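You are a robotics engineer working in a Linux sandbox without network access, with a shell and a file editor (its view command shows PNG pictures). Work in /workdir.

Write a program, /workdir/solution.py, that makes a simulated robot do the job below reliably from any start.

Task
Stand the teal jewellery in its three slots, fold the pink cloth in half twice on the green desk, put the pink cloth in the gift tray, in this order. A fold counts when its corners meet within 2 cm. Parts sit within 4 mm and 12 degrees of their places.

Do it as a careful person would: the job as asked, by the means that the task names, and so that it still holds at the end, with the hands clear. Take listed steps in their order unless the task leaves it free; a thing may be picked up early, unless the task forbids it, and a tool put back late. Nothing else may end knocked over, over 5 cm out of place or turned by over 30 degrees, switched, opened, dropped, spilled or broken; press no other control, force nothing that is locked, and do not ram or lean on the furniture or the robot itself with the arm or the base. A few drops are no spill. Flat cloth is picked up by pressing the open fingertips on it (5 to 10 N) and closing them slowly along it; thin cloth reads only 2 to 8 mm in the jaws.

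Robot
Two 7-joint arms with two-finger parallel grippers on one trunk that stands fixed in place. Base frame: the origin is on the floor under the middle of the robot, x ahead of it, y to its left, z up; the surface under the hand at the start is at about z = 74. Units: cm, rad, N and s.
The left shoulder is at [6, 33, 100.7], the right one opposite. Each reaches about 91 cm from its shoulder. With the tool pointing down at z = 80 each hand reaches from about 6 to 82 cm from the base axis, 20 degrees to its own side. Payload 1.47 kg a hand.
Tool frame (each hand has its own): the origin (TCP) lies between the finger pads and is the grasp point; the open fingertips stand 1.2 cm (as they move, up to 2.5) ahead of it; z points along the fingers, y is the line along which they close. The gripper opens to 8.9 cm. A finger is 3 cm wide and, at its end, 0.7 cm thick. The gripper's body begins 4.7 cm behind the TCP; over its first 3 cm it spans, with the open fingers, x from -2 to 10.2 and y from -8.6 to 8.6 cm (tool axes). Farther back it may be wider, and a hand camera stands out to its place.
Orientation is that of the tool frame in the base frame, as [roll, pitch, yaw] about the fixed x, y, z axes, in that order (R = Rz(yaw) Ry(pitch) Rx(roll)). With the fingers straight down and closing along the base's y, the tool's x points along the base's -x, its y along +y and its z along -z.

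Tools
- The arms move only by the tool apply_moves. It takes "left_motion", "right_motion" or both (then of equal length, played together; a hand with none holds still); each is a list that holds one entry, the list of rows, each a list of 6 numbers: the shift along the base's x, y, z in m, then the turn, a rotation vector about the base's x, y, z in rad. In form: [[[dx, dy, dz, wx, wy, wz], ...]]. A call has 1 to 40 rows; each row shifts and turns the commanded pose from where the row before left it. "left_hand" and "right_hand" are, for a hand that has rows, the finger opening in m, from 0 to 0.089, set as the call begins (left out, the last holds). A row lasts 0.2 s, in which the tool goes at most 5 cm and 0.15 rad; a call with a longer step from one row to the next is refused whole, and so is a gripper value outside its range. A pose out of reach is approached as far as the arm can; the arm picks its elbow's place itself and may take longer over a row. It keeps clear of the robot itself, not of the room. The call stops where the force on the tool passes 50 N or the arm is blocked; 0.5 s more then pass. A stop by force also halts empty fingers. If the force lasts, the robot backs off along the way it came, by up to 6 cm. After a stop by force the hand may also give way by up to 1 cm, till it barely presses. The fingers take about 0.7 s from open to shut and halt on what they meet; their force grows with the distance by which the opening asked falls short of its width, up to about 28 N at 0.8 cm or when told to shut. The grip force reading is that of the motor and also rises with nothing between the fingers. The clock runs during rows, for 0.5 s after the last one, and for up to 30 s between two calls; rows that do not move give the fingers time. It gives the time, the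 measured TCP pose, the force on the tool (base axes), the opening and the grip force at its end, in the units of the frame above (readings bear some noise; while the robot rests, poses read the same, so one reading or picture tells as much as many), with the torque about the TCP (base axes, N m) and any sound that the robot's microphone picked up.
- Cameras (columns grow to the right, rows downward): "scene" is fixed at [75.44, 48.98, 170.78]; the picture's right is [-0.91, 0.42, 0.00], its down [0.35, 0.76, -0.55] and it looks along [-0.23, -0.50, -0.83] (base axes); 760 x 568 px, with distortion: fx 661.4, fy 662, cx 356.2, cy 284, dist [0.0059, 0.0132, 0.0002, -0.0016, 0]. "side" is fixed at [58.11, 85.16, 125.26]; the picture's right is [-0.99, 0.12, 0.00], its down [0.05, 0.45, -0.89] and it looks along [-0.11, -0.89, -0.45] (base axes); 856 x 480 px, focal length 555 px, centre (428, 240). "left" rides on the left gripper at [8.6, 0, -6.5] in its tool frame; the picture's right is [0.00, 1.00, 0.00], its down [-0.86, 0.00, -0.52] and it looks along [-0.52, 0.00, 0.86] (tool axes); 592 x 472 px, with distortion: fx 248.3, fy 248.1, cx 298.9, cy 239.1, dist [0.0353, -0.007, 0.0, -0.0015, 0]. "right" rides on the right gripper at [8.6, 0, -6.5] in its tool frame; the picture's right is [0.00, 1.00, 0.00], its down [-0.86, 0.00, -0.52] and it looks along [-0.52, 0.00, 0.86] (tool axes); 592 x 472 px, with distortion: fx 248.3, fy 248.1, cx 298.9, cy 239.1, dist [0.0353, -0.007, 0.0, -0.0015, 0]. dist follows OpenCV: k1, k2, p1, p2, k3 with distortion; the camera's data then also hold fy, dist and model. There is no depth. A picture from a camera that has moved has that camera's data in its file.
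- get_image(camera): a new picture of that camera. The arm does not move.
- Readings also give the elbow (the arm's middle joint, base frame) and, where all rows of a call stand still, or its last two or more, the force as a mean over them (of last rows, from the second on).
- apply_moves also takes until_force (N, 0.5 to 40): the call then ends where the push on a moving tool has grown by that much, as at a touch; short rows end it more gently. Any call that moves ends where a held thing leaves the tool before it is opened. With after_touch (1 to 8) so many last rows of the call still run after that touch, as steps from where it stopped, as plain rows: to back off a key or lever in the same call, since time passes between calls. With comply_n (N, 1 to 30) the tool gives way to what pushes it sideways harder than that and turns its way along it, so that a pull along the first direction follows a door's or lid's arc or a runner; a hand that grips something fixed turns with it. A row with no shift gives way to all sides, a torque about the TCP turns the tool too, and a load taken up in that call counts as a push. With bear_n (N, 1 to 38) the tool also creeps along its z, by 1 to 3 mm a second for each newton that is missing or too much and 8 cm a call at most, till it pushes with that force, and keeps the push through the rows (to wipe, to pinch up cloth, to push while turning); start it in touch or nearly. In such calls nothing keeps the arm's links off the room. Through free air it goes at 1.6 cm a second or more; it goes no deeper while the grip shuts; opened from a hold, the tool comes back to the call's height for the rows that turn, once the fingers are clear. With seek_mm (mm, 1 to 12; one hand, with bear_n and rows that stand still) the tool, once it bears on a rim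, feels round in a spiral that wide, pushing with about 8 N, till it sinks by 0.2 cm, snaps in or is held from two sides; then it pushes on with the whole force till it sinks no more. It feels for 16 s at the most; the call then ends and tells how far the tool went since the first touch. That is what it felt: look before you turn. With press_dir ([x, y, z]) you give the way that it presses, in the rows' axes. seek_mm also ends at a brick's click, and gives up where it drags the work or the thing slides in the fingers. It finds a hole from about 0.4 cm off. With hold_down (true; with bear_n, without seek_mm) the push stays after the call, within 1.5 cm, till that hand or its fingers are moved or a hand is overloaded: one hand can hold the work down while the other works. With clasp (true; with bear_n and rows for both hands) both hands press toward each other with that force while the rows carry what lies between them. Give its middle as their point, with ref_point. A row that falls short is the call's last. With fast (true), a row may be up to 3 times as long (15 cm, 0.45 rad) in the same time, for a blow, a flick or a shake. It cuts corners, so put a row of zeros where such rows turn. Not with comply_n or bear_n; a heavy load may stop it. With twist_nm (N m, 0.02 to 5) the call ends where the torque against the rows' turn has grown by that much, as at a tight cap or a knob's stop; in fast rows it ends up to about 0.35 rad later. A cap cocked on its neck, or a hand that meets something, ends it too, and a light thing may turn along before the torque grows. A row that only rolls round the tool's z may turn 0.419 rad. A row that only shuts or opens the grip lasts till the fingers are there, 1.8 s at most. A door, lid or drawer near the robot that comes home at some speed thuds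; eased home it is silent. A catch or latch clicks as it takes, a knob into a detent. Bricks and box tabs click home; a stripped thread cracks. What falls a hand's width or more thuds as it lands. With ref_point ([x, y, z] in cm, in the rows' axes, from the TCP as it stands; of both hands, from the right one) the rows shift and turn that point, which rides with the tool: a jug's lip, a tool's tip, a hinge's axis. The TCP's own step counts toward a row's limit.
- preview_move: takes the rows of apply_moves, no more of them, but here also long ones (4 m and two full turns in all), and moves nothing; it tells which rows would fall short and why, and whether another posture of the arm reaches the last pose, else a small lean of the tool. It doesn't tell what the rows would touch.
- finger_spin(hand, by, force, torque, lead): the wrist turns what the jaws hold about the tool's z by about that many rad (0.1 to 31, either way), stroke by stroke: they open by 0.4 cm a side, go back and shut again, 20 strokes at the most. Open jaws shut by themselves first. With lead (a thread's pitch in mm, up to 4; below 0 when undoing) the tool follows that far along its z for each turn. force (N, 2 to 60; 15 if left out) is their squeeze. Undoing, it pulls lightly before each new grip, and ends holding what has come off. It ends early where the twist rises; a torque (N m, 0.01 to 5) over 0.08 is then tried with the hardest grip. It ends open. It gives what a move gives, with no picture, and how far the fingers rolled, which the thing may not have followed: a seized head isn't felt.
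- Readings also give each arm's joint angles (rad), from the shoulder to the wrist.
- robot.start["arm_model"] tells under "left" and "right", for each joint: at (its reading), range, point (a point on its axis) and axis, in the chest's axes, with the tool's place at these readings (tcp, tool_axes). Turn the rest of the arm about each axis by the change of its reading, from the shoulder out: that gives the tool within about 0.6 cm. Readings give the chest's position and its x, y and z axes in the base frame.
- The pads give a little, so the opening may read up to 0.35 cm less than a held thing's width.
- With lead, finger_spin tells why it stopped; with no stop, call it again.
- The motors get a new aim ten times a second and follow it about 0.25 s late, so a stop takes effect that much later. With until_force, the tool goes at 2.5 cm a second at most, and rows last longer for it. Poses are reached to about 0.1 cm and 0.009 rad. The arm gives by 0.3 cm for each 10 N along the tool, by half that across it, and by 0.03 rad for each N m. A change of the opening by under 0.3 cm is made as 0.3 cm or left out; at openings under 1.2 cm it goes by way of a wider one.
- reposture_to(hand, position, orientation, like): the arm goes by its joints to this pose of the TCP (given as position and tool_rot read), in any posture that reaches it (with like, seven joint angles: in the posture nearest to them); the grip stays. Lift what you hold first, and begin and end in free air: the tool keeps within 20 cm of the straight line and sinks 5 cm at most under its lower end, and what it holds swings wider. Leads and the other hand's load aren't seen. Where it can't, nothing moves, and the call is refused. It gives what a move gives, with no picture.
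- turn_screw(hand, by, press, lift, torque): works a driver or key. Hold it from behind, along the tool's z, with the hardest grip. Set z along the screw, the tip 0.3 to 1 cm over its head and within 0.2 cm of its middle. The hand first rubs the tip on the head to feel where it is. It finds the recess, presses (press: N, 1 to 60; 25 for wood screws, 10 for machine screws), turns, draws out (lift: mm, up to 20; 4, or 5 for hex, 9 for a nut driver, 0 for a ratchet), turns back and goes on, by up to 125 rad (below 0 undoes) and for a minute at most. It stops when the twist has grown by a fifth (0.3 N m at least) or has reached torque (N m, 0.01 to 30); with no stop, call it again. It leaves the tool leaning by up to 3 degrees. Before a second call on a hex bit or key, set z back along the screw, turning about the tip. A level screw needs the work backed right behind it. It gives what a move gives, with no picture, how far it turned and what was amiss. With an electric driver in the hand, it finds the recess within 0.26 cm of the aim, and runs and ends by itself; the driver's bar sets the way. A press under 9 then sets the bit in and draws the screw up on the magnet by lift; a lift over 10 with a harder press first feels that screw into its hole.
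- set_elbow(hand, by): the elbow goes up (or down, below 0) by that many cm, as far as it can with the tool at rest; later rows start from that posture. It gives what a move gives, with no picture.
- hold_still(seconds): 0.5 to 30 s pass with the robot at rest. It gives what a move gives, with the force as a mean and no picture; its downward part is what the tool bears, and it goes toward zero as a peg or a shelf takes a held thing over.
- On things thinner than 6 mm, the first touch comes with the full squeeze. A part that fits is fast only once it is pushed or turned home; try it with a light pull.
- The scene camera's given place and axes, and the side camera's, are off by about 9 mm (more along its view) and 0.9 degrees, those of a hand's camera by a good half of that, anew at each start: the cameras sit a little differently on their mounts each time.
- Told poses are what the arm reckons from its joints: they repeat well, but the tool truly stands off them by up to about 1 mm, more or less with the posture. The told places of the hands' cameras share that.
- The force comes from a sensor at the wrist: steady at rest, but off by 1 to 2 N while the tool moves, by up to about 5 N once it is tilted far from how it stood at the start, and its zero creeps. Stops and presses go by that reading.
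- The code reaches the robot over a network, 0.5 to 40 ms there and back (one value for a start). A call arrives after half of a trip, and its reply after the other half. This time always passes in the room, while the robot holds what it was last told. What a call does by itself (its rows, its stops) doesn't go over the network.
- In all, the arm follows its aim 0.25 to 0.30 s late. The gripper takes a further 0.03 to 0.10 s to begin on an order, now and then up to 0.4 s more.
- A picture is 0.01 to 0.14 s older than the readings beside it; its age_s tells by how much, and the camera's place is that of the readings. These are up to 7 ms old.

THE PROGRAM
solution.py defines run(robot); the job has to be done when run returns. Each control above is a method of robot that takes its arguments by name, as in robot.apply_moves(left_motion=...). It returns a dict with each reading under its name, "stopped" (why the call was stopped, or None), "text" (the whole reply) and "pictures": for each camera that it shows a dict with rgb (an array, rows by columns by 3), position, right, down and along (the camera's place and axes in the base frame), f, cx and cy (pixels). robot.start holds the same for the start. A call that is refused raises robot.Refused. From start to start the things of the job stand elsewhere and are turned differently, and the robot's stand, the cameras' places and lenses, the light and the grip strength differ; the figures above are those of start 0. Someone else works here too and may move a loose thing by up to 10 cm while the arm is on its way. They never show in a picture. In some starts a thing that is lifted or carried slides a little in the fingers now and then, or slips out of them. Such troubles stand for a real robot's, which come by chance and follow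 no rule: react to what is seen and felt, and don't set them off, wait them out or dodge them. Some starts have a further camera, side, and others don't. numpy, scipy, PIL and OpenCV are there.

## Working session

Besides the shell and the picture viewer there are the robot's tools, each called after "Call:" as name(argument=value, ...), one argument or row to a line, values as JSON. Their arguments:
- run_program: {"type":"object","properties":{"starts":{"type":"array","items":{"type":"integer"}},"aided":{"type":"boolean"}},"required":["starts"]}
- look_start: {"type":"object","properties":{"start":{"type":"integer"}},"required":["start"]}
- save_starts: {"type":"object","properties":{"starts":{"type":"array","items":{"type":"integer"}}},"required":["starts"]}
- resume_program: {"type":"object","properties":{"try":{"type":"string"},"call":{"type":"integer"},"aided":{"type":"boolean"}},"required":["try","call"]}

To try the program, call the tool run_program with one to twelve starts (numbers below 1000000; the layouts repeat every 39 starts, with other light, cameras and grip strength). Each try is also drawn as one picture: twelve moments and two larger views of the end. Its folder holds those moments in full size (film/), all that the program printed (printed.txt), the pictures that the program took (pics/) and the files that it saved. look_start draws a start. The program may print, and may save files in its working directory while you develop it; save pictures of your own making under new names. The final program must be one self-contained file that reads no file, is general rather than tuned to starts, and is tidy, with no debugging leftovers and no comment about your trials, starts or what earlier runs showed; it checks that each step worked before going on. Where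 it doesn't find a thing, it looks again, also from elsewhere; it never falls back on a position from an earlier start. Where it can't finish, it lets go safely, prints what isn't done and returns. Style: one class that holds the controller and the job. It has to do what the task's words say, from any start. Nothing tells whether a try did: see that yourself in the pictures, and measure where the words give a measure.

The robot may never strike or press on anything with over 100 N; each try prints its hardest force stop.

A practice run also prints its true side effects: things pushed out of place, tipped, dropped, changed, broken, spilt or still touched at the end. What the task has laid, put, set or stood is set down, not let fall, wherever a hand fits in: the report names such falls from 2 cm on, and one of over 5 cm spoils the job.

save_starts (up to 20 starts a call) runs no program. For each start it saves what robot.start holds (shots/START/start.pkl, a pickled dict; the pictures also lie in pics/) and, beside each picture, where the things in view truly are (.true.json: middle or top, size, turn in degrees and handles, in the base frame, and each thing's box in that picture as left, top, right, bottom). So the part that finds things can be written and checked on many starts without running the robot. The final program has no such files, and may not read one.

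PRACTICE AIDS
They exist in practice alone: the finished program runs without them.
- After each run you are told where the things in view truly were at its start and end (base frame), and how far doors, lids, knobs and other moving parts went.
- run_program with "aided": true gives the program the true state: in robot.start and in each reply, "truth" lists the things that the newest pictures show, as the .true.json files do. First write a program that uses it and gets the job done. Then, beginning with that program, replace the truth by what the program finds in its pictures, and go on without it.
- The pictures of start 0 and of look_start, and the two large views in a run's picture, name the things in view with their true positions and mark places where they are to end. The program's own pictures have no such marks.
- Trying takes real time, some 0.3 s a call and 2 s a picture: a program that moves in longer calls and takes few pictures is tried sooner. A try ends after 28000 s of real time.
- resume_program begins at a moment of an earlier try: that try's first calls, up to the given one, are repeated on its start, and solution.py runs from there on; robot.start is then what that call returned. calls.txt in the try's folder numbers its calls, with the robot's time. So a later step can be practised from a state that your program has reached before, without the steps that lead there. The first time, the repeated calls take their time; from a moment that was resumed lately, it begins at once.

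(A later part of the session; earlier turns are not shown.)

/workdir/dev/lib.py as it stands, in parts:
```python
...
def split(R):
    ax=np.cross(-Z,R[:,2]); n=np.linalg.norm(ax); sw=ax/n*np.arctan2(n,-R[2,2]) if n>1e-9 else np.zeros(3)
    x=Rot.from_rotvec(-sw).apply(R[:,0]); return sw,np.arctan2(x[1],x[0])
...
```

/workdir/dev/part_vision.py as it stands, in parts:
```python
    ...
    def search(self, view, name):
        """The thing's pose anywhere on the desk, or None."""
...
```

Call:
run_program(
  starts=[237,241,247,248,256,259,260,261,269,271,272,282],
  aided=true,
)

```text
start 237: the program ran to its end; ended at 806 s after 423 calls; force stops 0; side effects: none; picture: runs/076_start237/film.png
truly, at the start (base frame, cm): blue gift tray middle [50.3, -32.3, 75.4], turned -14.0 degrees; teal resin bangle middle [37.0, 15.5, 78.2], turned 96.0 degrees; teal resin ring middle [37.7, 8.1, 76.5], turned 96.0 degrees; teal resin pendant middle [38.2, 2.8, 76.7], turned 96.0 degrees; pink cloth middle [61.0, 11.0, 75.7], its own corners [[67.9, 5.0, 74.1], [58.1, 7.6, 74.1], [59.4, 23.1, 75.2], [66.7, 21.3, 74.1]], 27% lying open; green desk top [54.9, -11.2, 74.0], turned -90.0 degrees; gift tray top [49.5, -35.9, 74.4], turned -14.0 degrees; jewellery rest middle [37.5, 10.3, 75.0], turned -84.0 degrees
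truly, at the end (base frame, cm): blue gift tray middle [50.3, -32.6, 75.4], turned -13.0 degrees; teal resin bangle middle [47.0, -21.5, 78.6], turned -13.0 degrees; teal resin ring middle [54.6, -23.4, 76.9], turned -13.0 degrees; teal resin pendant middle [59.7, -24.6, 77.1], turned -13.0 degrees; pink cloth middle [49.2, 9.8, 74.3], its own corners [[35.7, 22.7, 74.1], [62.6, 20.0, 74.1], [62.7, -1.4, 74.1], [34.7, -3.8, 74.7]], 85% lying open; green desk top [54.9, -11.2, 74.0], turned -90.0 degrees; gift tray top [49.4, -36.2, 74.4], turned -13.0 degrees; jewellery rest middle [66.0, -39.6, 75.0], turned -100.0 degrees; door lever middle [82.2, 51.2, 102.1], turned to -0.0 degrees (shut 0.0, open 40.0)
truly, parts that move: door lever turns from 0 (shut) to 40 (open) degrees: -0 at the start, -0 to -0 on the way, -0 at the end
0.25 .44 .89 .96 F1=0.9 .48 .49 .46 .48 .42 .37 .52 .85 .87 .84 .94 m .96

start 241: the program ran to its end; ended at 829 s after 405 calls; force stops 0; side effects: none; picture: runs/076_start241/film.png
truly, at the start (base frame, cm): blue gift tray middle [58.6, -27.6, 75.4], turned 28.0 degrees; teal resin bangle middle [50.2, 25.0, 78.2], turned 80.0 degrees; teal resin ring middle [48.9, 17.7, 76.5], turned 80.0 degrees; teal resin pendant middle [47.9, 12.5, 76.7], turned 80.0 degrees; pink cloth middle [63.7, 19.6, 75.8], its own corners [[64.9, 10.0, 74.1], [57.8, 17.9, 74.3], [69.5, 28.0, 74.1], [66.7, 26.6, 76.7]], 18% lying open; green desk top [59.9, -6.2, 74.0], turned -90.0 degrees; gift tray top [60.4, -30.9, 74.4], turned 28.0 degrees; jewellery rest middle [49.2, 19.8, 75.0], turned -100.0 degrees
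truly, at the end (base frame, cm): blue gift tray middle [58.6, -27.6, 75.4], turned 28.0 degrees; teal resin bangle middle [48.8, -21.4, 78.6], turned 28.0 degrees; teal resin ring middle [55.7, -17.8, 76.9], turned 28.0 degrees; teal resin pendant middle [60.4, -15.4, 77.1], turned 28.0 degrees; pink cloth middle [63.2, 14.1, 74.3], its own corners [[59.0, -5.2, 74.6], [58.9, 9.7, 74.1], [63.4, 29.5, 76.1], [48.5, 20.1, 74.1]], 65% lying open; green desk top [59.9, -6.2, 74.0], turned -90.0 degrees; gift tray top [60.3, -30.9, 74.4], turned 28.0 degrees; door lever middle [87.2, 56.2, 102.1], turned to -0.0 degrees (shut 0.0, open 40.0); jewellery rest middle [42.4, -36.2, 75.0], turned -70.0 degrees
truly, parts that move: door lever turns from 0 (shut) to 40 (open) degrees: -0 at the start, -0 to -0 on the way, -0 at the end
0.17 .84 .88 .94 .99 F1=2.2 .5 F2=6.2 .24 .42 .62 .66 .94 m .97 .94 .97 F1=1.8 .49 F2=7.1 .28 .68

start 247: the program ran to its end; ended at 844 s after 416 calls; force stops 0; side effects: none; picture: runs/076_start247/film.png
truly, at the start (base frame, cm): blue gift tray middle [65.6, -38.8, 75.4], turned 0.0 degrees; teal resin bangle middle [66.0, 25.8, 78.2], turned 58.0 degrees; teal resin ring middle [62.1, 19.5, 76.5], turned 58.0 degrees; teal resin pendant middle [59.3, 15.0, 76.7], turned 58.0 degrees; pink cloth middle [74.1, 12.8, 75.6], its own corners [[75.5, 2.4, 74.1], [68.8, 10.1, 74.1], [80.5, 24.0, 74.1], [72.9, 20.6, 75.8]], 23% lying open; green desk top [74.9, -6.2, 74.0], turned -90.0 degrees; gift tray top [65.6, -42.5, 74.4], turned 0.0 degrees; jewellery rest middle [63.3, 21.4, 75.0], turned -122.0 degrees
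truly, at the end (base frame, cm): blue gift tray middle [65.6, -38.8, 75.4], turned 1.0 degrees; teal resin bangle middle [59.7, -28.9, 78.6], turned 0.0 degrees; teal resin ring middle [67.5, -28.7, 76.9], turned 0.0 degrees; teal resin pendant middle [72.8, -28.8, 77.1], turned 0.0 degrees; pink cloth middle [64.0, 3.6, 75.3], its own corners [[63.2, 8.4, 75.0], [53.7, -3.0, 74.3], [62.4, 10.9, 74.1], [74.4, 8.1, 74.1]], 32% lying open; green desk top [74.9, -6.2, 74.0], turned -90.0 degrees; gift tray top [65.6, -42.5, 74.4], turned 1.0 degrees; jewellery rest middle [63.6, -15.1, 75.0], turned 178.0 degrees
truly, parts that move: door lever turns from 0 (shut) to 40 (open) degrees: -0 at the start, -0 to -0 on the way, -0 at the end
0.23 .53 .9 .99 F1=1.0 .5 F2=27.7 .44 .25 .37 .57 .95 .59 .3 .33 .43 .39 .31

start 248: the program ran to its end; ended at 837 s after 415 calls; force stops 0; side effects: none; picture: runs/076_start248/film.png
truly, at the start (base frame, cm): blue gift tray middle [68.5, -22.3, 75.4], turned -48.0 degrees; teal resin bangle middle [50.2, 25.1, 78.2], turned 104.0 degrees; teal resin ring middle [52.0, 17.9, 76.5], turned 104.0 degrees; teal resin pendant middle [53.3, 12.7, 76.7], turned 104.0 degrees; pink cloth middle [72.5, 18.4, 75.8], its own corners [[72.8, 7.4, 74.1], [67.4, 18.2, 74.1], [80.2, 28.4, 74.1], [73.5, 26.5, 76.2]], 23% lying open; green desk top [64.9, -11.2, 74.0], turned -90.0 degrees; gift tray top [65.7, -24.8, 74.4], turned -48.0 degrees; jewellery rest middle [51.5, 20.0, 75.0], turned -76.0 degrees
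truly, at the end (base frame, cm): blue gift tray middle [64.6, -22.2, 75.4], turned -49.0 degrees; teal resin bangle middle [68.3, -11.2, 78.6], turned -49.0 degrees; teal resin ring middle [73.6, -17.1, 76.9], turned 131.0 degrees; teal resin pendant middle [77.0, -21.0, 77.1], turned -48.0 degrees; pink cloth middle [60.0, 18.2, 74.2], its own corners [[46.1, 32.4, 74.9], [47.7, 4.7, 75.1], [74.5, 4.4, 74.1], [72.4, 31.2, 75.2]], 92% lying open; green desk top [64.9, -11.2, 74.0], turned -90.0 degrees; gift tray top [61.9, -24.6, 74.4], turned -49.0 degrees; door lever middle [92.2, 51.2, 102.1], turned to -0.0 degrees (shut 0.0, open 40.0); jewellery rest middle [50.5, -36.9, 75.0], turned -46.0 degrees
truly, parts that move: door lever turns from 0 (shut) to 40 (open) degrees: -0 at the start, -0 to -0 on the way, -0 at the end
0.21 .5 .79 .73 .96 F1=1.3 .5 F2=3.0 .27 .32 .28 .35 .71 .92 .86 .9

start 256: the program ran to its end; ended at 830 s after 419 calls; force stops 0; side effects: none; picture: runs/076_start256/film.png
truly, at the start (base frame, cm): blue gift tray middle [72.6, -28.4, 75.4], turned 76.0 degrees; teal resin bangle middle [63.0, 14.6, 78.2], turned 104.0 degrees; teal resin ring middle [64.8, 7.4, 76.5], turned 104.0 degrees; teal resin pendant middle [66.0, 2.2, 76.7], turned 104.0 degrees; pink cloth middle [81.5, 13.7, 75.7], its own corners [[83.1, 3.3, 74.1], [76.5, 11.1, 74.1], [87.8, 23.8, 74.1], [83.0, 22.5, 77.2]], 22% lying open; green desk top [74.9, -11.2, 74.0], turned -90.0 degrees; gift tray top [76.2, -29.3, 74.4], turned 76.0 degrees; jewellery rest middle [64.2, 9.5, 75.0], turned -76.0 degrees
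truly, at the end (base frame, cm): blue gift tray middle [72.4, -28.5, 75.4], turned 76.0 degrees; teal resin bangle middle [61.3, -31.7, 78.6], turned 77.0 degrees; teal resin ring middle [63.1, -24.2, 76.9], turned 76.0 degrees; teal resin pendant middle [64.4, -19.0, 77.1], turned 76.0 degrees; pink cloth middle [65.8, 12.8, 74.2], its own corners [[78.7, -2.0, 74.9], [80.1, 25.1, 74.4], [51.8, 27.4, 74.1], [51.2, -1.3, 74.5]], 94% lying open; green desk top [74.9, -11.2, 74.0], turned -90.0 degrees; gift tray top [76.0, -29.3, 74.4], turned 76.0 degrees; jewellery rest middle [65.4, -44.3, 75.0], turned -17.0 degrees
0.2 .5 .51 .96 m .97 .94 .85 .84 .86 .48 .89 .83 .38 .67 .45 .83 .96 m

start 259: the program ran to its end; ended at 836 s after 430 calls; force stops 0; side effects: none; picture: runs/076_start259/film.png
truly, at the start (base frame, cm): blue gift tray middle [54.5, -44.9, 75.4], turned 107.0 degrees; teal resin bangle middle [39.7, 1.6, 78.2], turned 110.0 degrees; teal resin ring middle [42.3, -5.3, 76.5], turned 110.0 degrees; teal resin pendant middle [44.1, -10.3, 76.7], turned 110.0 degrees; pink cloth middle [59.4, -0.1, 75.5], its own corners [[66.0, -10.9, 74.1], [55.6, -5.3, 74.1], [56.7, 12.2, 74.1], [59.9, 9.9, 74.3]], 30% lying open; green desk top [54.9, -21.2, 74.0], turned -90.0 degrees; gift tray top [58.0, -43.8, 74.4], turned 107.0 degrees; jewellery rest middle [41.5, -3.3, 75.0], turned -70.0 degrees; door lever middle [82.2, 41.1, 102.1], turned to -0.0 degrees (shut 0.0, open 40.0)
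truly, at the end (base frame, cm): blue gift tray middle [54.6, -44.8, 75.4], turned 107.0 degrees; teal resin bangle middle [46.6, -52.7, 78.6], turned -73.0 degrees; teal resin ring middle [44.4, -45.7, 76.9], turned -73.0 degrees; teal resin pendant middle [42.8, -40.6, 77.1], turned -73.0 degrees; pink cloth middle [46.0, 0.3, 74.9], its own corners [[33.4, -5.1, 74.2], [51.6, 9.3, 76.8], [46.6, 5.4, 74.1], [43.7, 5.1, 75.7]], 35% lying open; green desk top [54.9, -21.2, 74.0], turned -90.0 degrees; gift tray top [58.1, -43.8, 74.4], turned 107.0 degrees; jewellery rest middle [41.9, -27.3, 75.0], turned 5.0 degrees
truly, parts that move: door lever turns from 0 (shut) to 40 (open) degrees: -0 at the start, -0 to -0 on the way, -0 at the end
0.3 .83 .9 .9 .95 m .95 .98 F1=1.6 .49 .48 .42 .47 .47 .43 .5 .44 .49 .5

start 260: the program ran to its end; ended at 808 s after 410 calls; force stops 0; side effects: none; picture: runs/076_start260/film.png
truly, at the start (base frame, cm): blue gift tray middle [49.5, -17.7, 75.4], turned -14.0 degrees; teal resin bangle middle [37.5, 26.7, 78.2], turned 100.0 degrees; teal resin ring middle [38.8, 19.4, 76.5], turned 100.0 degrees; teal resin pendant middle [39.7, 14.2, 76.7], turned 100.0 degrees; pink cloth middle [61.8, 19.8, 75.6], its own corners [[64.3, 10.0, 74.1], [56.7, 16.1, 74.1], [64.7, 31.3, 74.1], [68.5, 28.9, 74.1]], 27% lying open; green desk top [54.9, -6.2, 74.0], turned -90.0 degrees; gift tray top [48.6, -21.3, 74.4], turned -14.0 degrees; jewellery rest middle [38.4, 21.5, 75.0], turned -80.0 degrees
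truly, at the end (base frame, cm): blue gift tray middle [49.5, -17.7, 75.4], turned -14.0 degrees; teal resin bangle middle [46.4, -6.6, 78.6], turned -14.0 degrees; teal resin ring middle [54.0, -8.6, 76.9], turned -14.0 degrees; teal resin pendant middle [59.1, -9.8, 77.1], turned -14.0 degrees; pink cloth middle [47.7, 19.0, 74.2], its own corners [[34.3, 33.3, 75.1], [60.3, 31.7, 74.8], [62.2, 5.1, 74.1], [34.4, 5.5, 74.9]], 96% lying open; green desk top [54.9, -6.2, 74.0], turned -90.0 degrees; gift tray top [48.6, -21.3, 74.4], turned -14.0 degrees; door lever middle [82.2, 56.2, 102.1], turned to -0.0 degrees (shut 0.0, open 40.0)
truly, parts that move: door lever turns from 0 (shut) to 40 (open) degrees: -0 at the start, -0 to -0 on the way, -0 at the end
0.26 .56 .73 .69 .77 .9 .9 .93 .91 .99 F1=0.5 .49 F2=3.0 .25 .27 .48 .9 .96 m

start 261: the program ran to its end; ended at 851 s after 427 calls; force stops 0; side effects: none; picture: runs/076_start261/film.png
truly, at the start (base frame, cm): blue gift tray middle [44.6, -28.1, 75.4], turned -8.0 degrees; teal resin bangle middle [34.0, 20.0, 78.2], turned 107.0 degrees; teal resin ring middle [36.3, 12.9, 76.5], turned 107.0 degrees; teal resin pendant middle [37.9, 7.9, 76.7], turned 107.0 degrees; pink cloth middle [54.7, 21.5, 75.9], its own corners [[62.9, 13.9, 74.1], [52.4, 17.6, 74.1], [53.6, 31.9, 74.1], [49.7, 29.0, 76.9]], 20% lying open; green desk top [49.9, -6.2, 74.0], turned -90.0 degrees; gift tray top [44.0, -31.8, 74.4], turned -8.0 degrees; jewellery rest middle [35.6, 15.0, 75.0], turned -73.0 degrees
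truly, at the end (base frame, cm): blue gift tray middle [44.5, -28.1, 75.4], turned -8.0 degrees; teal resin bangle middle [40.2, -17.3, 78.6], turned -8.0 degrees; teal resin ring middle [47.9, -18.5, 76.9], turned -9.0 degrees; teal resin pendant middle [53.2, -19.2, 77.1], turned -8.0 degrees; pink cloth middle [43.4, -31.7, 74.9], its own corners [[38.3, -23.0, 74.5], [37.7, -24.4, 74.8], [38.2, -23.7, 74.8], [37.1, -24.6, 74.9]], 26% lying open; green desk top [49.9, -6.2, 74.0], turned -90.0 degrees; gift tray top [44.0, -31.7, 74.4], turned -8.0 degrees; jewellery rest middle [61.1, -33.2, 75.0], turned -103.0 degrees
truly, parts that move: door lever turns from 0 (shut) to 40 (open) degrees: -0 at the start, -0 to -0 on the way, -0 at the end
The job is done.
0.17 .57 .93 .99 F1=2.2 .51 F2=1.7 .25 P=3.2 .26 True OK 438
0.3 .28 .27 .35 .44 .65 .95 .99 F1=2.1 .5 F2=2.2 .25 P=2.0 .26 True OK 851

start 269: the program ran to its end; ended at 841 s after 416 calls; force stops 0; side effects: none; picture: runs/076_start269/film.png
truly, at the start (base frame, cm): blue gift tray middle [71.8, -16.5, 75.4], turned 21.0 degrees; teal resin bangle middle [55.2, 23.2, 78.2], turned 118.0 degrees; teal resin ring middle [58.7, 16.7, 76.5], turned 118.0 degrees; teal resin pendant middle [61.2, 12.0, 76.7], turned 118.0 degrees; pink cloth middle [72.9, 22.4, 75.9], its own corners [[76.3, 13.1, 74.1], [67.9, 20.2, 74.1], [75.6, 34.0, 74.1], [73.7, 31.6, 77.1]], 22% lying open; green desk top [69.9, -6.2, 74.0], turned -90.0 degrees; gift tray top [73.1, -20.0, 74.4], turned 21.0 degrees; jewellery rest middle [57.7, 18.6, 75.0], turned -62.0 degrees
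truly, at the end (base frame, cm): blue gift tray middle [72.2, -18.7, 75.4], turned 23.0 degrees; teal resin bangle middle [63.3, -11.6, 78.6], turned 23.0 degrees; teal resin ring middle [70.2, -8.7, 76.9], turned 23.0 degrees; teal resin pendant middle [75.0, -6.6, 77.1], turned 23.0 degrees; pink cloth middle [64.3, 20.7, 74.3], its own corners [[75.6, 36.2, 74.4], [50.0, 32.7, 75.9], [51.5, 7.4, 74.1], [80.2, 8.1, 74.1]], 89% lying open; green desk top [69.9, -6.2, 74.0], turned -90.0 degrees; gift tray top [73.7, -22.1, 74.4], turned 23.0 degrees; door lever middle [97.2, 56.2, 102.1], turned to -0.0 degrees (shut 0.0, open 40.0); jewellery rest middle [55.2, -22.7, 75.0], turned -62.0 degrees
truly, parts that move: door lever turns from 0 (shut) to 40 (open) degrees: -0 at the start, -0 to -0 on the way, -0 at the end
0.2 .57 .28 .4 .38 .42 .36 .85 .95 F1=1.6 .5 F2=1.5 .25 P=25.4 .38 False .33 .32 .39 .66 .83

start 271: the program ran to its end; ended at 815 s after 394 calls; force stops 0; side effects: none; picture: runs/076_start271/film.png
truly, at the start (base frame, cm): blue gift tray middle [61.4, -23.9, 75.4], turned -18.0 degrees; teal resin bangle middle [47.1, 15.0, 78.2], turned 108.0 degrees; teal resin ring middle [49.3, 7.9, 76.5], turned 108.0 degrees; teal resin pendant middle [50.9, 2.9, 76.7], turned 108.0 degrees; pink cloth middle [74.1, 11.9, 75.6], its own corners [[72.9, 1.9, 74.1], [67.9, 9.4, 74.1], [79.1, 23.2, 74.1], [81.5, 18.9, 74.1]], 26% lying open; green desk top [64.9, -11.2, 74.0], turned -90.0 degrees; gift tray top [60.3, -27.5, 74.4], turned -18.0 degrees; jewellery rest middle [48.6, 10.0, 75.0], turned -72.0 degrees
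truly, at the end (base frame, cm): blue gift tray middle [61.4, -24.0, 75.4], turned -18.0 degrees; teal resin bangle middle [59.1, -12.6, 78.6], turned -18.0 degrees; teal resin ring middle [66.5, -15.1, 76.9], turned -18.0 degrees; teal resin pendant middle [71.7, -16.8, 77.1], turned 161.0 degrees; pink cloth middle [60.7, 18.0, 74.3], its own corners [[48.5, 34.1, 74.1], [45.6, 5.3, 74.1], [74.0, 4.0, 75.2], [74.2, 28.4, 74.1]], 89% lying open; green desk top [64.9, -11.2, 74.0], turned -90.0 degrees; gift tray top [60.3, -27.5, 74.4], turned -18.0 degrees; door lever middle [92.2, 51.2, 102.1], turned to -0.0 degrees (shut 0.0, open 40.0); jewellery rest middle [76.1, -35.2, 75.0], turned -103.0 degrees; pattern card middle [78.4, 9.3, 54.3], turned -90.0 degrees
truly, parts that move: door lever turns from 0 (shut) to 40 (open) degrees: -0 at the start, -0 to -0 on the way, -0 at the end
0.25 .52 .95 .97 m .96 .98 F1=2.8 .51 F2=10.1 .28 .31 .32 .66 .78 .34 .42 .68

start 272: the program ran to its end; ended at 927 s after 461 calls; force stops 0; side effects: none; picture: runs/076_start272/film.png
truly, at the start (base frame, cm): blue gift tray middle [49.5, -44.7, 75.4], turned 74.0 degrees; teal resin bangle middle [33.4, 5.0, 78.2], turned 97.0 degrees; teal resin ring middle [34.3, -2.4, 76.5], turned 97.0 degrees; teal resin pendant middle [34.9, -7.7, 76.7], turned 97.0 degrees; pink cloth middle [56.4, 4.6, 75.6], its own corners [[62.4, -6.9, 74.1], [55.1, -1.4, 74.1], [53.0, 17.6, 74.1], [55.1, 14.3, 75.3]], 24% lying open; green desk top [49.9, -16.2, 74.0], turned -90.0 degrees; gift tray top [53.0, -45.7, 74.4], turned 74.0 degrees; jewellery rest middle [34.0, -0.2, 75.0], turned -83.0 degrees
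truly, at the end (base frame, cm): blue gift tray middle [49.5, -44.7, 75.4], turned 75.0 degrees; teal resin bangle middle [38.5, -47.1, 78.6], turned -106.0 degrees; teal resin ring middle [40.4, -40.1, 76.9], turned 74.0 degrees; teal resin pendant middle [41.7, -35.0, 77.1], turned 74.0 degrees; pink cloth middle [49.0, 13.1, 74.5], its own corners [[47.4, 20.6, 74.7], [48.9, 11.5, 74.7], [46.2, 3.5, 74.1], [30.6, 14.7, 74.1]], 62% lying open; green desk top [49.9, -16.2, 74.0], turned -90.0 degrees; gift tray top [53.0, -45.7, 74.4], turned 75.0 degrees; jewellery rest middle [58.2, -28.3, 75.0], turned -24.0 degrees; door lever middle [77.2, 46.1, 102.1], turned to -0.0 degrees (shut 0.0, open 40.0)
truly, parts that move: door lever turns from 0 (shut) to 40 (open) degrees: -0 at the start, -0 to -0 on the way, -0 at the end
0.24 .36 .81 .95 .99 m .99 .99 F1=2.1 .5 F2=5.4 .26 .24 .38 .34 .52 .68 .94 .96 F1=0.5 .49 F2=28.2 .48 F2=29.1 .49 F2=5.1 .27

start 282: the program ran to its end; ended at 910 s after 454 calls; force stops 0; side effects: none; picture: runs/076_start282/film.png
truly, at the start (base frame, cm): blue gift tray middle [73.8, -28.4, 75.4], turned 50.0 degrees; teal resin bangle middle [55.8, 21.9, 78.2], turned 89.0 degrees; teal resin ring middle [55.7, 14.5, 76.5], turned 89.0 degrees; teal resin pendant middle [55.7, 9.2, 76.7], turned 89.0 degrees; pink cloth middle [76.6, 14.3, 75.8], its own corners [[83.7, 7.4, 74.1], [74.1, 12.8, 74.2], [75.2, 26.1, 74.1], [84.8, 22.6, 74.1]], 24% lying open; green desk top [74.9, -1.2, 74.0], turned -90.0 degrees; gift tray top [76.6, -30.8, 74.4], turned 50.0 degrees; jewellery rest middle [55.8, 16.7, 75.0], turned -91.0 degrees
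truly, at the end (base frame, cm): blue gift tray middle [73.8, -28.4, 75.4], turned 50.0 degrees; teal resin bangle middle [62.4, -26.5, 78.6], turned 50.0 degrees; teal resin ring middle [67.4, -20.5, 76.9], turned 50.0 degrees; teal resin pendant middle [70.7, -16.4, 77.1], turned 50.0 degrees; pink cloth middle [78.4, 16.4, 75.2], its own corners [[69.2, 24.0, 74.1], [72.5, 19.3, 74.0], [73.8, 16.3, 74.1], [78.5, 19.6, 74.1]], 27% lying open; green desk top [74.9, -1.2, 74.0], turned -90.0 degrees; gift tray top [76.6, -30.8, 74.4], turned 50.0 degrees; jewellery rest middle [55.8, 16.8, 75.0], turned -91.0 degrees
Stopped: there is no room to spread the cloth.
Not done: fold the cloth twice; put the cloth in the tray.
0.22 .16 .21 .3 .39 .4 .65 .83 .32 .43 .68 .33 .77 .89 .96 F1=2.1 .48 F2=4.4 .25 OK 910
```

```bash
cd /workdir; cat > dev/t_fold.py <<'E'
import glob,re,sys,ast,numpy as np
np.set_printoptions(precision=1,suppress=True,linewidth=200)
def corners(l): return np.array(ast.literal_eval(re.search(r'(\[\[.*?\]\])',l)[1]))
def show(C): return ' '.join('(%.1f %.1f %.1f)'%tuple(c) for c in C)
for f in sorted(glob.glob(f'/workdir/runs/{sys.argv[1]}*/log.txt')):
    on=False
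    for l in open(f):
        w=l.split()
        if len(w)<3: continue
        if w[2]=='TOP':
            top=l; k=w[3]
            if on: print('   after ',show(corners(l)-[0,0,74]-M*0)); on='n'
        elif w[2]=='NEAT' and on=='n': print('   ',*w[2:]); on=False
        elif w[2]=='R' and w[3]==sys.argv[2] and w[4]=='begin':
            on=True; C=corners(top); M=C.mean(0); print(f.split('/')[-2][-3:],'top',k,w[1],'before',show(C-[0,0,74]))
        elif on is True and w[2] in('shut','PINCH'): print('   ',*w[2:],end='')
        elif on is True and w[2]=='peek' and len(sys.argv)>3: print('\n   peek  ',show(corners(l)-[0,0,74]),end='')
E
python3 dev/t_fold.py 076 second_fold p
```

```text
241 top 6 #188 before (37.4 15.8 0.1) (66.5 15.8 0.6) (67.0 15.2 0.1) (39.1 14.4 0.1)
    shut 0.68 0.36    PINCH ['left', 'right'] 0.32 0.28
   peek   (30.5 10.8 2.6) (36.4 11.2 5.0) (32.5 11.4 2.3) (31.1 9.8 3.3)
   peek   (39.2 11.8 0.1) (45.0 11.7 0.3) (39.6 11.9 0.2) (40.8 10.3 0.2)   after  (38.7 11.9 0.1) (44.9 11.8 0.1) (39.4 12.0 0.3) (40.4 10.4 0.2)
    NEAT 2 [ 1.31 -0.3 -1.66 0.69] [0.28 0.44 0.41 1.05]
241 top 15 #355 before (66.9 14.7 0.1) (66.5 15.0 1.0) (37.7 15.6 0.3) (39.0 14.4 0.2)
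    shut 0.36 0.4    PINCH ['left', 'right'] 0.2 0.28
   peek   (31.8 5.3 -1.2) (32.7 10.8 2.5) (29.7 11.6 2.1) (32.0 7.9 1.8)
   peek   (36.4 5.3 0.3) (39.9 11.4 0.1) (39.1 11.6 0.2) (39.3 7.9 0.8)   after  (36.4 5.3 0.4) (39.8 11.5 0.2) (39.1 11.6 0.2) (39.2 8.0 0.8)
    NEAT 2 [ 2.49 -0.21 -0.44 2.79] [2.73 0.83 0.63 0.7 ]
247 top 5 #165 before (52.2 10.6 0.1) (81.1 9.5 0.6) (82.1 9.4 0.2) (52.6 10.4 0.1)
    shut 0.53 0.36    PINCH ['left'] 0.2 0.17   after  (54.1 10.7 0.1) (80.2 7.6 0.6) (81.6 7.2 0.2) (54.3 10.4 0.1)
    NEAT 2 [-0.16 10.42 -0.21 13.41] [0.97 0.21 0.27 0.99]
248 top 6 #216 before (42.2 21.4 0.1) (43.5 21.6 0.3) (72.0 21.5 0.1) (71.6 21.2 0.1)
    shut 0.44 0.37    PINCH ['left', 'right'] 0.24 0.31
   peek   (36.5 16.4 1.9) (36.2 17.3 4.0) (36.9 19.4 3.2) (37.0 18.9 1.8)
   peek   (43.7 17.3 0.1) (45.6 18.3 0.4) (45.2 19.9 0.5) (44.2 19.1 0.2)   after  (43.6 17.4 0.1) (45.5 18.4 0.4) (45.1 20.0 0.6) (44.1 19.2 0.3)
    NEAT 2 [ 2.45 0.1 -0.91 1.34] [1.34 0.65 0.32 0.54]
260 top 11 #300 before (60.8 23.5 2.0) (32.5 24.5 0.2) (32.5 24.2 0.1) (61.3 23.5 0.9)
    shut 0.39 0.27    PINCH ['left', 'right'] 0.35 0.2
   peek   (28.7 22.0 3.7) (26.4 20.8 3.3) (26.7 20.8 2.2) (27.2 21.7 2.7)
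   peek   (35.8 22.4 0.2) (34.3 20.0 1.1) (34.4 20.3 1.0) (34.9 20.7 0.1)   after  (35.5 22.4 0.1) (33.8 19.9 1.0) (34.0 20.2 0.9) (34.6 20.7 0.1)
    NEAT 2 [ 2.66 -1.1 -0.77 0.13] [1.84 0.91 0.84 0.74]
261 top 5 #172 before (26.8 12.6 0.1) (28.9 12.1 0.1) (56.7 13.3 0.1) (56.4 13.0 0.1)
    shut 0.37 0.31    PINCH ['left', 'right'] 0.37 0.24
   peek   (20.4 9.0 1.9) (21.0 7.9 3.5) (22.4 9.4 2.1) (22.4 9.8 1.8)
   peek   (29.3 9.3 0.3) (30.5 8.4 0.4) (29.6 9.5 0.1) (29.2 9.5 0.2)   after  (29.2 9.3 0.3) (30.4 8.4 0.4) (29.5 9.5 0.1) (29.1 9.5 0.2)
    NEAT 2 [ 0.23 -0.08 -0.21 0.32] [0.48 0.42 0.37 0.57]
261 top 16 #395 before (26.7 13.2 0.1) (55.8 13.1 0.1) (56.1 12.5 0.2) (26.9 11.1 0.1)
    shut 0.24 0.37    PINCH ['left', 'right'] 0.24 0.27
   peek   (20.9 8.2 2.3) (22.1 7.6 3.7) (22.4 7.9 2.0) (19.5 7.5 2.2)
   peek   (28.7 9.5 0.1) (30.5 8.8 0.2) (29.3 8.4 0.1) (28.9 8.5 0.2)   after  (28.3 9.6 0.1) (30.4 8.8 0.1) (29.3 8.4 0.1) (28.7 8.5 0.1)
    NEAT 2 [ 1.43 -0.12 -0.86 -0.51] [0.3 0.65 0.28 0.52]
269 top 10 #296 before (47.8 26.2 2.3) (47.8 24.6 1.2) (76.3 25.7 0.2) (76.5 25.6 0.3)
    shut 0.43 0.27    PINCH ['left', 'right'] 0.43 0.27
   peek   (39.4 23.1 2.6) (40.2 22.1 1.8) (41.4 22.6 2.0) (42.7 22.3 2.2)
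   peek   (49.5 23.5 1.1) (49.0 22.4 1.2) (49.4 22.9 0.1) (50.1 23.4 0.1)   after  (49.6 23.5 1.3) (49.0 22.4 1.2) (49.3 22.9 0.1) (50.0 23.5 0.1)
    NEAT 2 [ 0.86 0.11 -0.72 0.32] [0.34 0.5 0.23 0.28]
271 top 7 #202 before (42.4 18.4 0.1) (69.7 16.4 0.9) (71.7 18.3 0.9) (43.3 18.0 1.0)
    shut 0.25 0.25    PINCH ['left', 'right'] 0.25 0.25
   peek   (33.9 6.2 -1.0) (39.1 8.7 1.0) (39.0 14.7 2.9) (33.6 12.2 3.1)
   peek   (40.0 6.8 0.1) (41.8 9.6 0.1) (46.0 15.0 0.1) (45.0 13.8 0.8)   after  (39.6 7.2 0.0) (41.6 9.8 0.1) (45.9 15.1 0.1) (44.7 13.9 0.6)
    NEAT 2 [ 1.89 -0.12 -0.86 4.85] [4.58 0.2 0.62 1.24]
272 top 8 #229 before (56.9 10.8 0.1) (27.7 10.9 0.1) (27.5 11.2 0.1) (55.1 9.7 0.2)
    shut 0.39 0.31    PINCH ['left', 'right'] 0.39 0.29
   peek   (23.3 5.1 2.5) (21.1 6.6 2.2) (21.2 7.5 3.0) (22.4 4.6 5.6)
   peek   (30.2 4.0 0.1) (28.8 6.8 0.1) (29.0 7.3 0.1) (33.3 4.3 0.3)   after  (29.8 4.0 0.1) (28.5 6.8 0.1) (28.5 7.2 0.1) (33.1 4.3 0.3)
    NEAT 2 [0.08 0.25 0.67 0.12] [0.77 0.39 1.85 0.43]
272 top 17 #409 before (56.2 11.1 1.0) (27.7 11.1 1.0) (27.4 10.9 0.1) (56.3 10.6 0.1)
    shut 0.47 0.91    PINCH [] 5.93 5.88   after  (55.2 12.0 0.9) (27.6 11.0 0.9) (27.2 10.8 0.1) (55.4 11.4 0.1)
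    NEAT 2 [ 0.16 15.05 -0.56 13.15] [0.23 1.05 0.22 0.66]
272 top 18 #420 before (55.2 12.0 0.9) (27.6 11.0 0.9) (27.2 10.8 0.1) (55.4 11.4 0.1)
    shut 1.12 0.36    PINCH [] 5.88 5.93   after  (55.6 11.9 1.0) (27.4 10.5 0.9) (26.8 10.2 0.1) (55.9 11.3 0.1)
    NEAT 2 [ 0.21 14.96 -0.29 14.02] [1.18 0.78 0.21 0.72]
272 top 19 #431 before (55.6 11.9 1.0) (27.4 10.5 0.9) (26.8 10.2 0.1) (55.9 11.3 0.1)
    shut 0.52 0.23    PINCH ['left', 'right'] 0.21 0.23
   peek   (25.1 7.3 3.3) (19.7 5.6 2.5) (21.4 3.5 0.7) (23.2 6.6 2.9)
   peek   (30.4 8.4 0.1) (29.1 6.6 0.7) (27.4 4.4 0.1) (30.4 7.5 1.0)   after  (29.4 8.0 0.1) (28.1 6.0 0.7) (26.5 3.8 0.1) (29.3 7.0 1.0)
    NEAT 2 [ 3.41 0.35 -1.36 1.13] [2.72 1. 0.77 0.29]
282 top 16 #409 before (52.3 20.9 0.9) (53.7 19.4 0.3) (81.7 19.3 0.1) (81.0 19.4 0.2)
    shut 0.64 0.33    PINCH ['left', 'right'] 0.4 0.33
   peek   (39.3 13.2 7.8) (44.7 15.3 3.7) (47.9 18.6 2.1) (50.3 18.9 5.8)
   peek   (55.3 18.6 1.6) (55.6 16.6 1.2) (54.9 19.7 0.1) (58.0 20.2 1.5)   after  (55.1 18.7 1.4) (55.4 16.6 1.1) (54.8 19.8 0.1) (57.9 20.2 1.5)
    NEAT 2 [ 2.72 0.03 -2.07 0.71] [1.39 1.35 0.65 0.7 ]
```

```bash
cd /workdir; python3 dev/t_fold.py 076 first_fold p | cut -c1-210; python3 dev/t_fold.py 076 pack p | cut -c1-210; grep -h "ridge" runs/076*/log.txt
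```

```text
237 top 4 #160 before (62.2 -4.1 0.1) (33.7 -3.0 0.1) (35.3 25.8 0.4) (63.7 23.3 0.1)
    shut 0.32 0.37    PINCH ['left', 'right'] 0.21 0.21
   peek   (33.2 23.5 1.8) (33.5 23.3 2.9) (61.8 23.2 2.7) (60.8 22.2 2.0)
   peek   (32.3 9.1 0.2) (33.2 9.0 0.2) (61.9 9.0 0.7) (61.5 9.3 0.1)   after  (32.3 9.1 0.2) (33.2 9.0 0.2) (61.9 9.1 0.7) (61.5 9.3 0.1)
    NEAT 1 [ 0.33 -0.16 -0.43 -0.49] [1.99 0.58 0.31 1.01]
241 top 5 #173 before (40.3 -0.4 0.1) (39.9 28.3 0.1) (69.1 28.8 0.7) (68.3 1.6 0.8)
    shut 0.2 0.24    PINCH ['left', 'right'] 0.2 0.24
   peek   (37.5 29.3 2.1) (66.0 28.8 2.7) (66.1 28.5 2.1) (39.0 28.1 3.1)
   peek   (37.4 15.8 0.1) (66.5 15.7 0.6) (67.0 15.1 0.1) (39.1 14.4 0.1)   after  (37.4 15.8 0.1) (66.5 15.8 0.6) (67.0 15.2 0.1) (39.1 14.4 0.1)
    NEAT 1 [ 0.43 0.1 -0.26 0.53] [0.84 0.45 0.22 0.68]
241 top 14 #340 before (69.7 29.5 0.5) (42.4 31.7 0.9) (40.3 2.7 0.1) (67.7 2.3 0.1)
    shut 0.28 0.28    PINCH ['left', 'right'] 0.24 0.2
   peek   (66.4 27.7 3.1) (65.7 30.3 3.6) (37.7 29.9 2.2) (39.3 29.5 2.8)
   peek   (66.9 14.7 0.1) (66.6 14.9 0.9) (37.7 15.6 0.3) (39.0 14.4 0.2)   after  (66.9 14.7 0.1) (66.5 15.0 1.0) (37.7 15.6 0.3) (39.0 14.4 0.2)
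    NEAT 1 [-0.08 0.06 -0.39 0.14] [0.82 0.24 0.41 1.32]
247 top 4 #151 before (56.7 -6.2 0.1) (54.8 22.4 0.5) (84.2 24.9 0.1) (85.0 -3.9 0.1)
    shut 0.28 0.36    PINCH ['left', 'right'] 0.25 0.2
   peek   (52.2 23.2 3.0) (80.6 22.1 2.6) (81.5 21.9 2.6) (52.8 23.4 2.0)
   peek   (52.0 10.6 0.1) (81.1 10.1 0.5) (82.1 9.7 0.1) (52.5 10.4 0.1)   after  (52.2 10.6 0.1) (81.1 9.5 0.6) (82.1 9.4 0.2) (52.6 10.4 0.1)
    NEAT 1 [-0.14 -0.12 0.06 0.84] [0.48 0.22 0.24 0.52]
248 top 5 #202 before (73.7 1.3 0.3) (44.9 2.9 0.1) (45.4 31.3 0.1) (74.2 30.3 0.1)
    shut 0.31 0.41    PINCH ['left', 'right'] 0.2 0.2
   peek   (42.6 34.6 2.1) (43.5 35.1 2.5) (71.9 36.2 2.8) (71.3 34.3 2.4)
   peek   (42.2 21.3 0.1) (43.5 21.5 0.4) (72.1 21.5 0.1) (71.6 21.3 0.1)   after  (42.2 21.4 0.1) (43.5 21.6 0.3) (72.0 21.5 0.1) (71.6 21.2 0.1)
    NEAT 1 [ 0.35 -1.07 -0.41 1.11] [1.03 0.3 0.26 0.84]
259 top 7 #203 before (34.8 -7.0 0.1) (35.0 22.1 0.1) (64.3 20.7 0.1) (63.3 -7.5 0.2)
    shut 0.23 0.43    PINCH ['left', 'right'] 0.23 0.2
   peek   (31.9 18.1 3.8) (60.8 19.7 2.3) (60.6 19.1 2.1) (32.5 17.7 2.2)
   peek   (31.5 3.8 0.1) (60.8 6.4 0.3) (60.9 6.1 0.1) (31.8 5.5 0.1)   after  (31.6 4.0 0.1) (60.8 6.3 0.3) (60.9 6.0 0.1) (31.9 5.6 0.1)
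    NEAT 1 [ 0.06 0.04 -0.34 0.3 ] [2.32 0.78 0.28 0.48]
260 top 10 #284 before (37.3 36.7 1.0) (35.5 8.3 0.1) (64.5 7.4 0.3) (65.3 35.6 1.0)
    shut 0.2 0.2    PINCH ['left', 'right'] 0.2 0.2
   peek   (61.1 39.7 3.3) (33.1 37.3 2.5) (33.0 37.1 1.9) (60.4 35.0 2.8)
   peek   (60.9 23.4 1.9) (32.5 24.4 0.3) (32.4 24.1 0.1) (61.2 23.4 1.0)   after  (60.8 23.5 2.0) (32.5 24.5 0.2) (32.5 24.2 0.1) (61.3 23.5 0.9)
    NEAT 1 [ 0.26 -0.19 -0.31 0.01] [0.72 0.21 0.22 1.16]
261 top 4 #157 before (59.6 -2.4 0.1) (30.8 -1.3 0.1) (30.7 27.2 0.1) (59.6 27.0 0.1)
    shut 0.24 0.24    PINCH ['left', 'right'] 0.24 0.2
   peek   (27.2 26.2 2.2) (29.1 26.1 3.3) (56.8 26.4 2.6) (56.2 26.7 2.3)
   peek   (26.8 12.6 0.1) (28.9 12.1 0.1) (56.7 13.3 0.1) (56.4 13.0 0.1)   after  (26.8 12.6 0.1) (28.9 12.1 0.1) (56.7 13.3 0.1) (56.4 13.0 0.1)
    NEAT 1 [-0.23 0.15 0.03 0.73] [1.13 0.22 0.28 0.55]
261 top 15 #380 before (29.9 -3.2 0.1) (29.4 25.8 0.1) (58.4 26.9 0.1) (59.2 -1.9 0.1)
    shut 0.24 0.2    PINCH ['left', 'right'] 0.24 0.2
   peek   (27.1 25.8 3.0) (54.3 26.0 2.7) (56.3 26.3 2.1) (29.7 24.2 2.1)
   peek   (26.7 13.1 0.1) (55.8 13.1 0.1) (56.2 12.5 0.2) (26.9 11.1 0.1)   after  (26.7 13.2 0.1) (55.8 13.1 0.1) (56.1 12.5 0.2) (26.9 11.1 0.1)
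    NEAT 1 [ 0.1 -0.33 -0.49 0.17] [0.53 0.46 0.23 0.64]
269 top 9 #282 before (46.4 6.2 0.5) (74.4 7.7 1.1) (74.6 35.5 0.3) (46.7 35.2 0.1)
    shut 0.24 0.24    PINCH ['left', 'right'] 0.24 0.24
   peek   (47.8 41.6 2.5) (48.3 39.9 3.9) (75.7 39.0 2.2) (76.1 39.8 2.8)
   peek   (47.8 26.2 2.4) (47.8 24.5 1.2) (76.3 25.7 0.2) (76.5 25.6 0.3)   after  (47.8 26.2 2.3) (47.8 24.6 1.2) (76.3 25.7 0.2) (76.5 25.6 0.3)
    NEAT 1 [-0.06 0.28 -0.19 -0.63] [0.34 0.24 0.21 0.76]
271 top 6 #188 before (73.4 2.4 0.4) (73.6 29.5 0.1) (47.0 33.5 0.5) (44.9 5.2 0.8)
    shut 0.25 0.25    PINCH ['left', 'right'] 0.25 0.25
   peek   (42.8 31.2 2.0) (69.5 32.6 3.1) (71.8 32.9 2.2) (43.2 32.8 2.9)
   peek   (42.4 18.4 0.1) (69.7 16.4 0.9) (71.7 18.3 0.9) (43.3 17.9 1.1)   after  (42.4 18.4 0.1) (69.7 16.4 0.9) (71.7 18.3 0.9) (43.3 18.0 1.0)
    NEAT 1 [ 0.07 -0.02 -0.02 0.4 ] [0.9 0.21 0.22 0.73]
272 top 7 #214 before (58.8 27.0 0.1) (59.2 -1.8 0.3) (30.9 -3.6 0.1) (29.8 24.9 0.1)
    shut 0.21 0.23    PINCH ['left', 'right'] 0.21 0.23
   peek   (56.2 24.1 2.0) (27.9 23.7 2.5) (27.7 24.5 2.5) (54.6 24.1 3.3)
   peek   (56.9 10.7 0.1) (27.7 10.8 0.1) (27.5 11.1 0.1) (55.2 9.6 0.2)   after  (56.9 10.8 0.1) (27.7 10.9 0.1) (27.5 11.2 0.1) (55.1 9.7 0.2)
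    NEAT 1 [ 0.13 -0.19 0.21 -0.19] [0.43 0.55 0.28 1.19]
272 top 16 #394 before (30.8 25.8 0.7) (29.7 -2.5 0.6) (58.6 -2.8 0.4) (58.6 25.3 0.6)
    shut 0.23 0.23    PINCH ['left', 'right'] 0.23 0.23
   peek   (56.2 25.6 2.4) (27.8 25.9 2.6) (27.9 23.0 2.4) (56.0 23.6 2.6)
   peek   (56.2 11.1 1.0) (27.7 11.0 1.0) (27.4 10.9 0.1) (56.3 10.6 0.1)   after  (56.2 11.1 1.0) (27.7 11.1 1.0) (27.4 10.9 0.1) (56.3 10.6 0.1)
    NEAT 1 [ 0.09 0.38 -0.21 -0.76] [0.48 0.77 0.23 0.84]
282 top 15 #395 before (52.3 6.2 0.5) (79.4 8.3 0.1) (80.3 36.0 0.3) (51.4 34.6 0.1)
    shut 0.2 0.29    PINCH ['left', 'right'] 0.2 0.2
   peek   (52.0 36.6 2.4) (53.5 34.3 3.0) (80.8 34.4 2.3) (80.0 34.5 2.8)
   peek   (51.8 20.7 0.9) (53.4 19.3 0.3) (81.5 20.0 0.1) (80.8 20.5 0.1)   after  (52.3 20.9 0.9) (53.7 19.4 0.3) (81.7 19.3 0.1) (81.0 19.4 0.2)
    NEAT 1 [-0.22 0.33 -0.99 -0.26] [1.73 0.73 0.28 0.62]
261 top 6 #186 before (29.2 9.3 0.3) (30.4 8.4 0.4) (29.5 9.5 0.1) (29.1 9.5 0.2)
    shut 0.27    PINCH ['right'] 0.27
   peek   (29.7 -23.2 6.1) (29.9 -24.3 8.6) (31.8 -22.6 5.6) (31.4 -23.1 6.0)
   peek   (36.5 -23.8 0.8) (38.8 -25.1 0.8) (36.8 -22.6 0.5) (36.8 -23.0 0.6)   after  (36.5 -23.8 0.8) (38.8 -25.1 0.8) (36.8 -22.6 0.5) (36.8 -23.0 0.6)
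    NEAT 2 [ 1.01 0.25 -0.74 0.16] [0.84 0.95 0.7 0.7 ]
261 top 17 #409 before (28.3 9.6 0.1) (30.4 8.8 0.1) (29.3 8.4 0.1) (28.7 8.5 0.1)

   peek   (31.1 -24.3 7.6) (31.4 -24.9 6.9) (32.5 -24.4 7.3) (29.4 -23.9 6.9)
   peek   (38.1 -23.1 0.5) (37.7 -24.4 0.9) (38.2 -23.7 0.8) (37.0 -24.6 0.9)   after  (38.3 -23.0 0.5) (37.7 -24.4 0.8) (38.2 -23.7 0.8) (37.1 -24.6 0.9)
    NEAT 2 [ 1.35 -0.08 -0.39 1.16] [1.37 0.87 0.92 0.89]
269 top 11 #310 before (49.6 23.5 1.3) (49.0 22.4 1.2) (49.3 22.9 0.1) (50.0 23.5 0.1)

   peek   (87.0 -21.1 5.5) (86.5 -7.4 0.1) (72.3 -4.3 2.5) (82.5 -14.6 3.3)
   peek   (84.6 -26.1 1.1) (86.4 -11.1 0.1) (73.3 -3.4 2.8) (83.1 -16.9 2.8)   after  (84.6 -26.2 1.1) (86.4 -11.1 0.1) (73.4 -3.4 2.6) (83.1 -16.9 2.7)
    NEAT 2 [ 7.78 2.39 5.2 -1.52] [2. 2.75 1.49 1.07]
 366.5 #192 ridge 0.0
 823.4 #415 ridge 0.24
 625.5 #316 ridge 0.16
```

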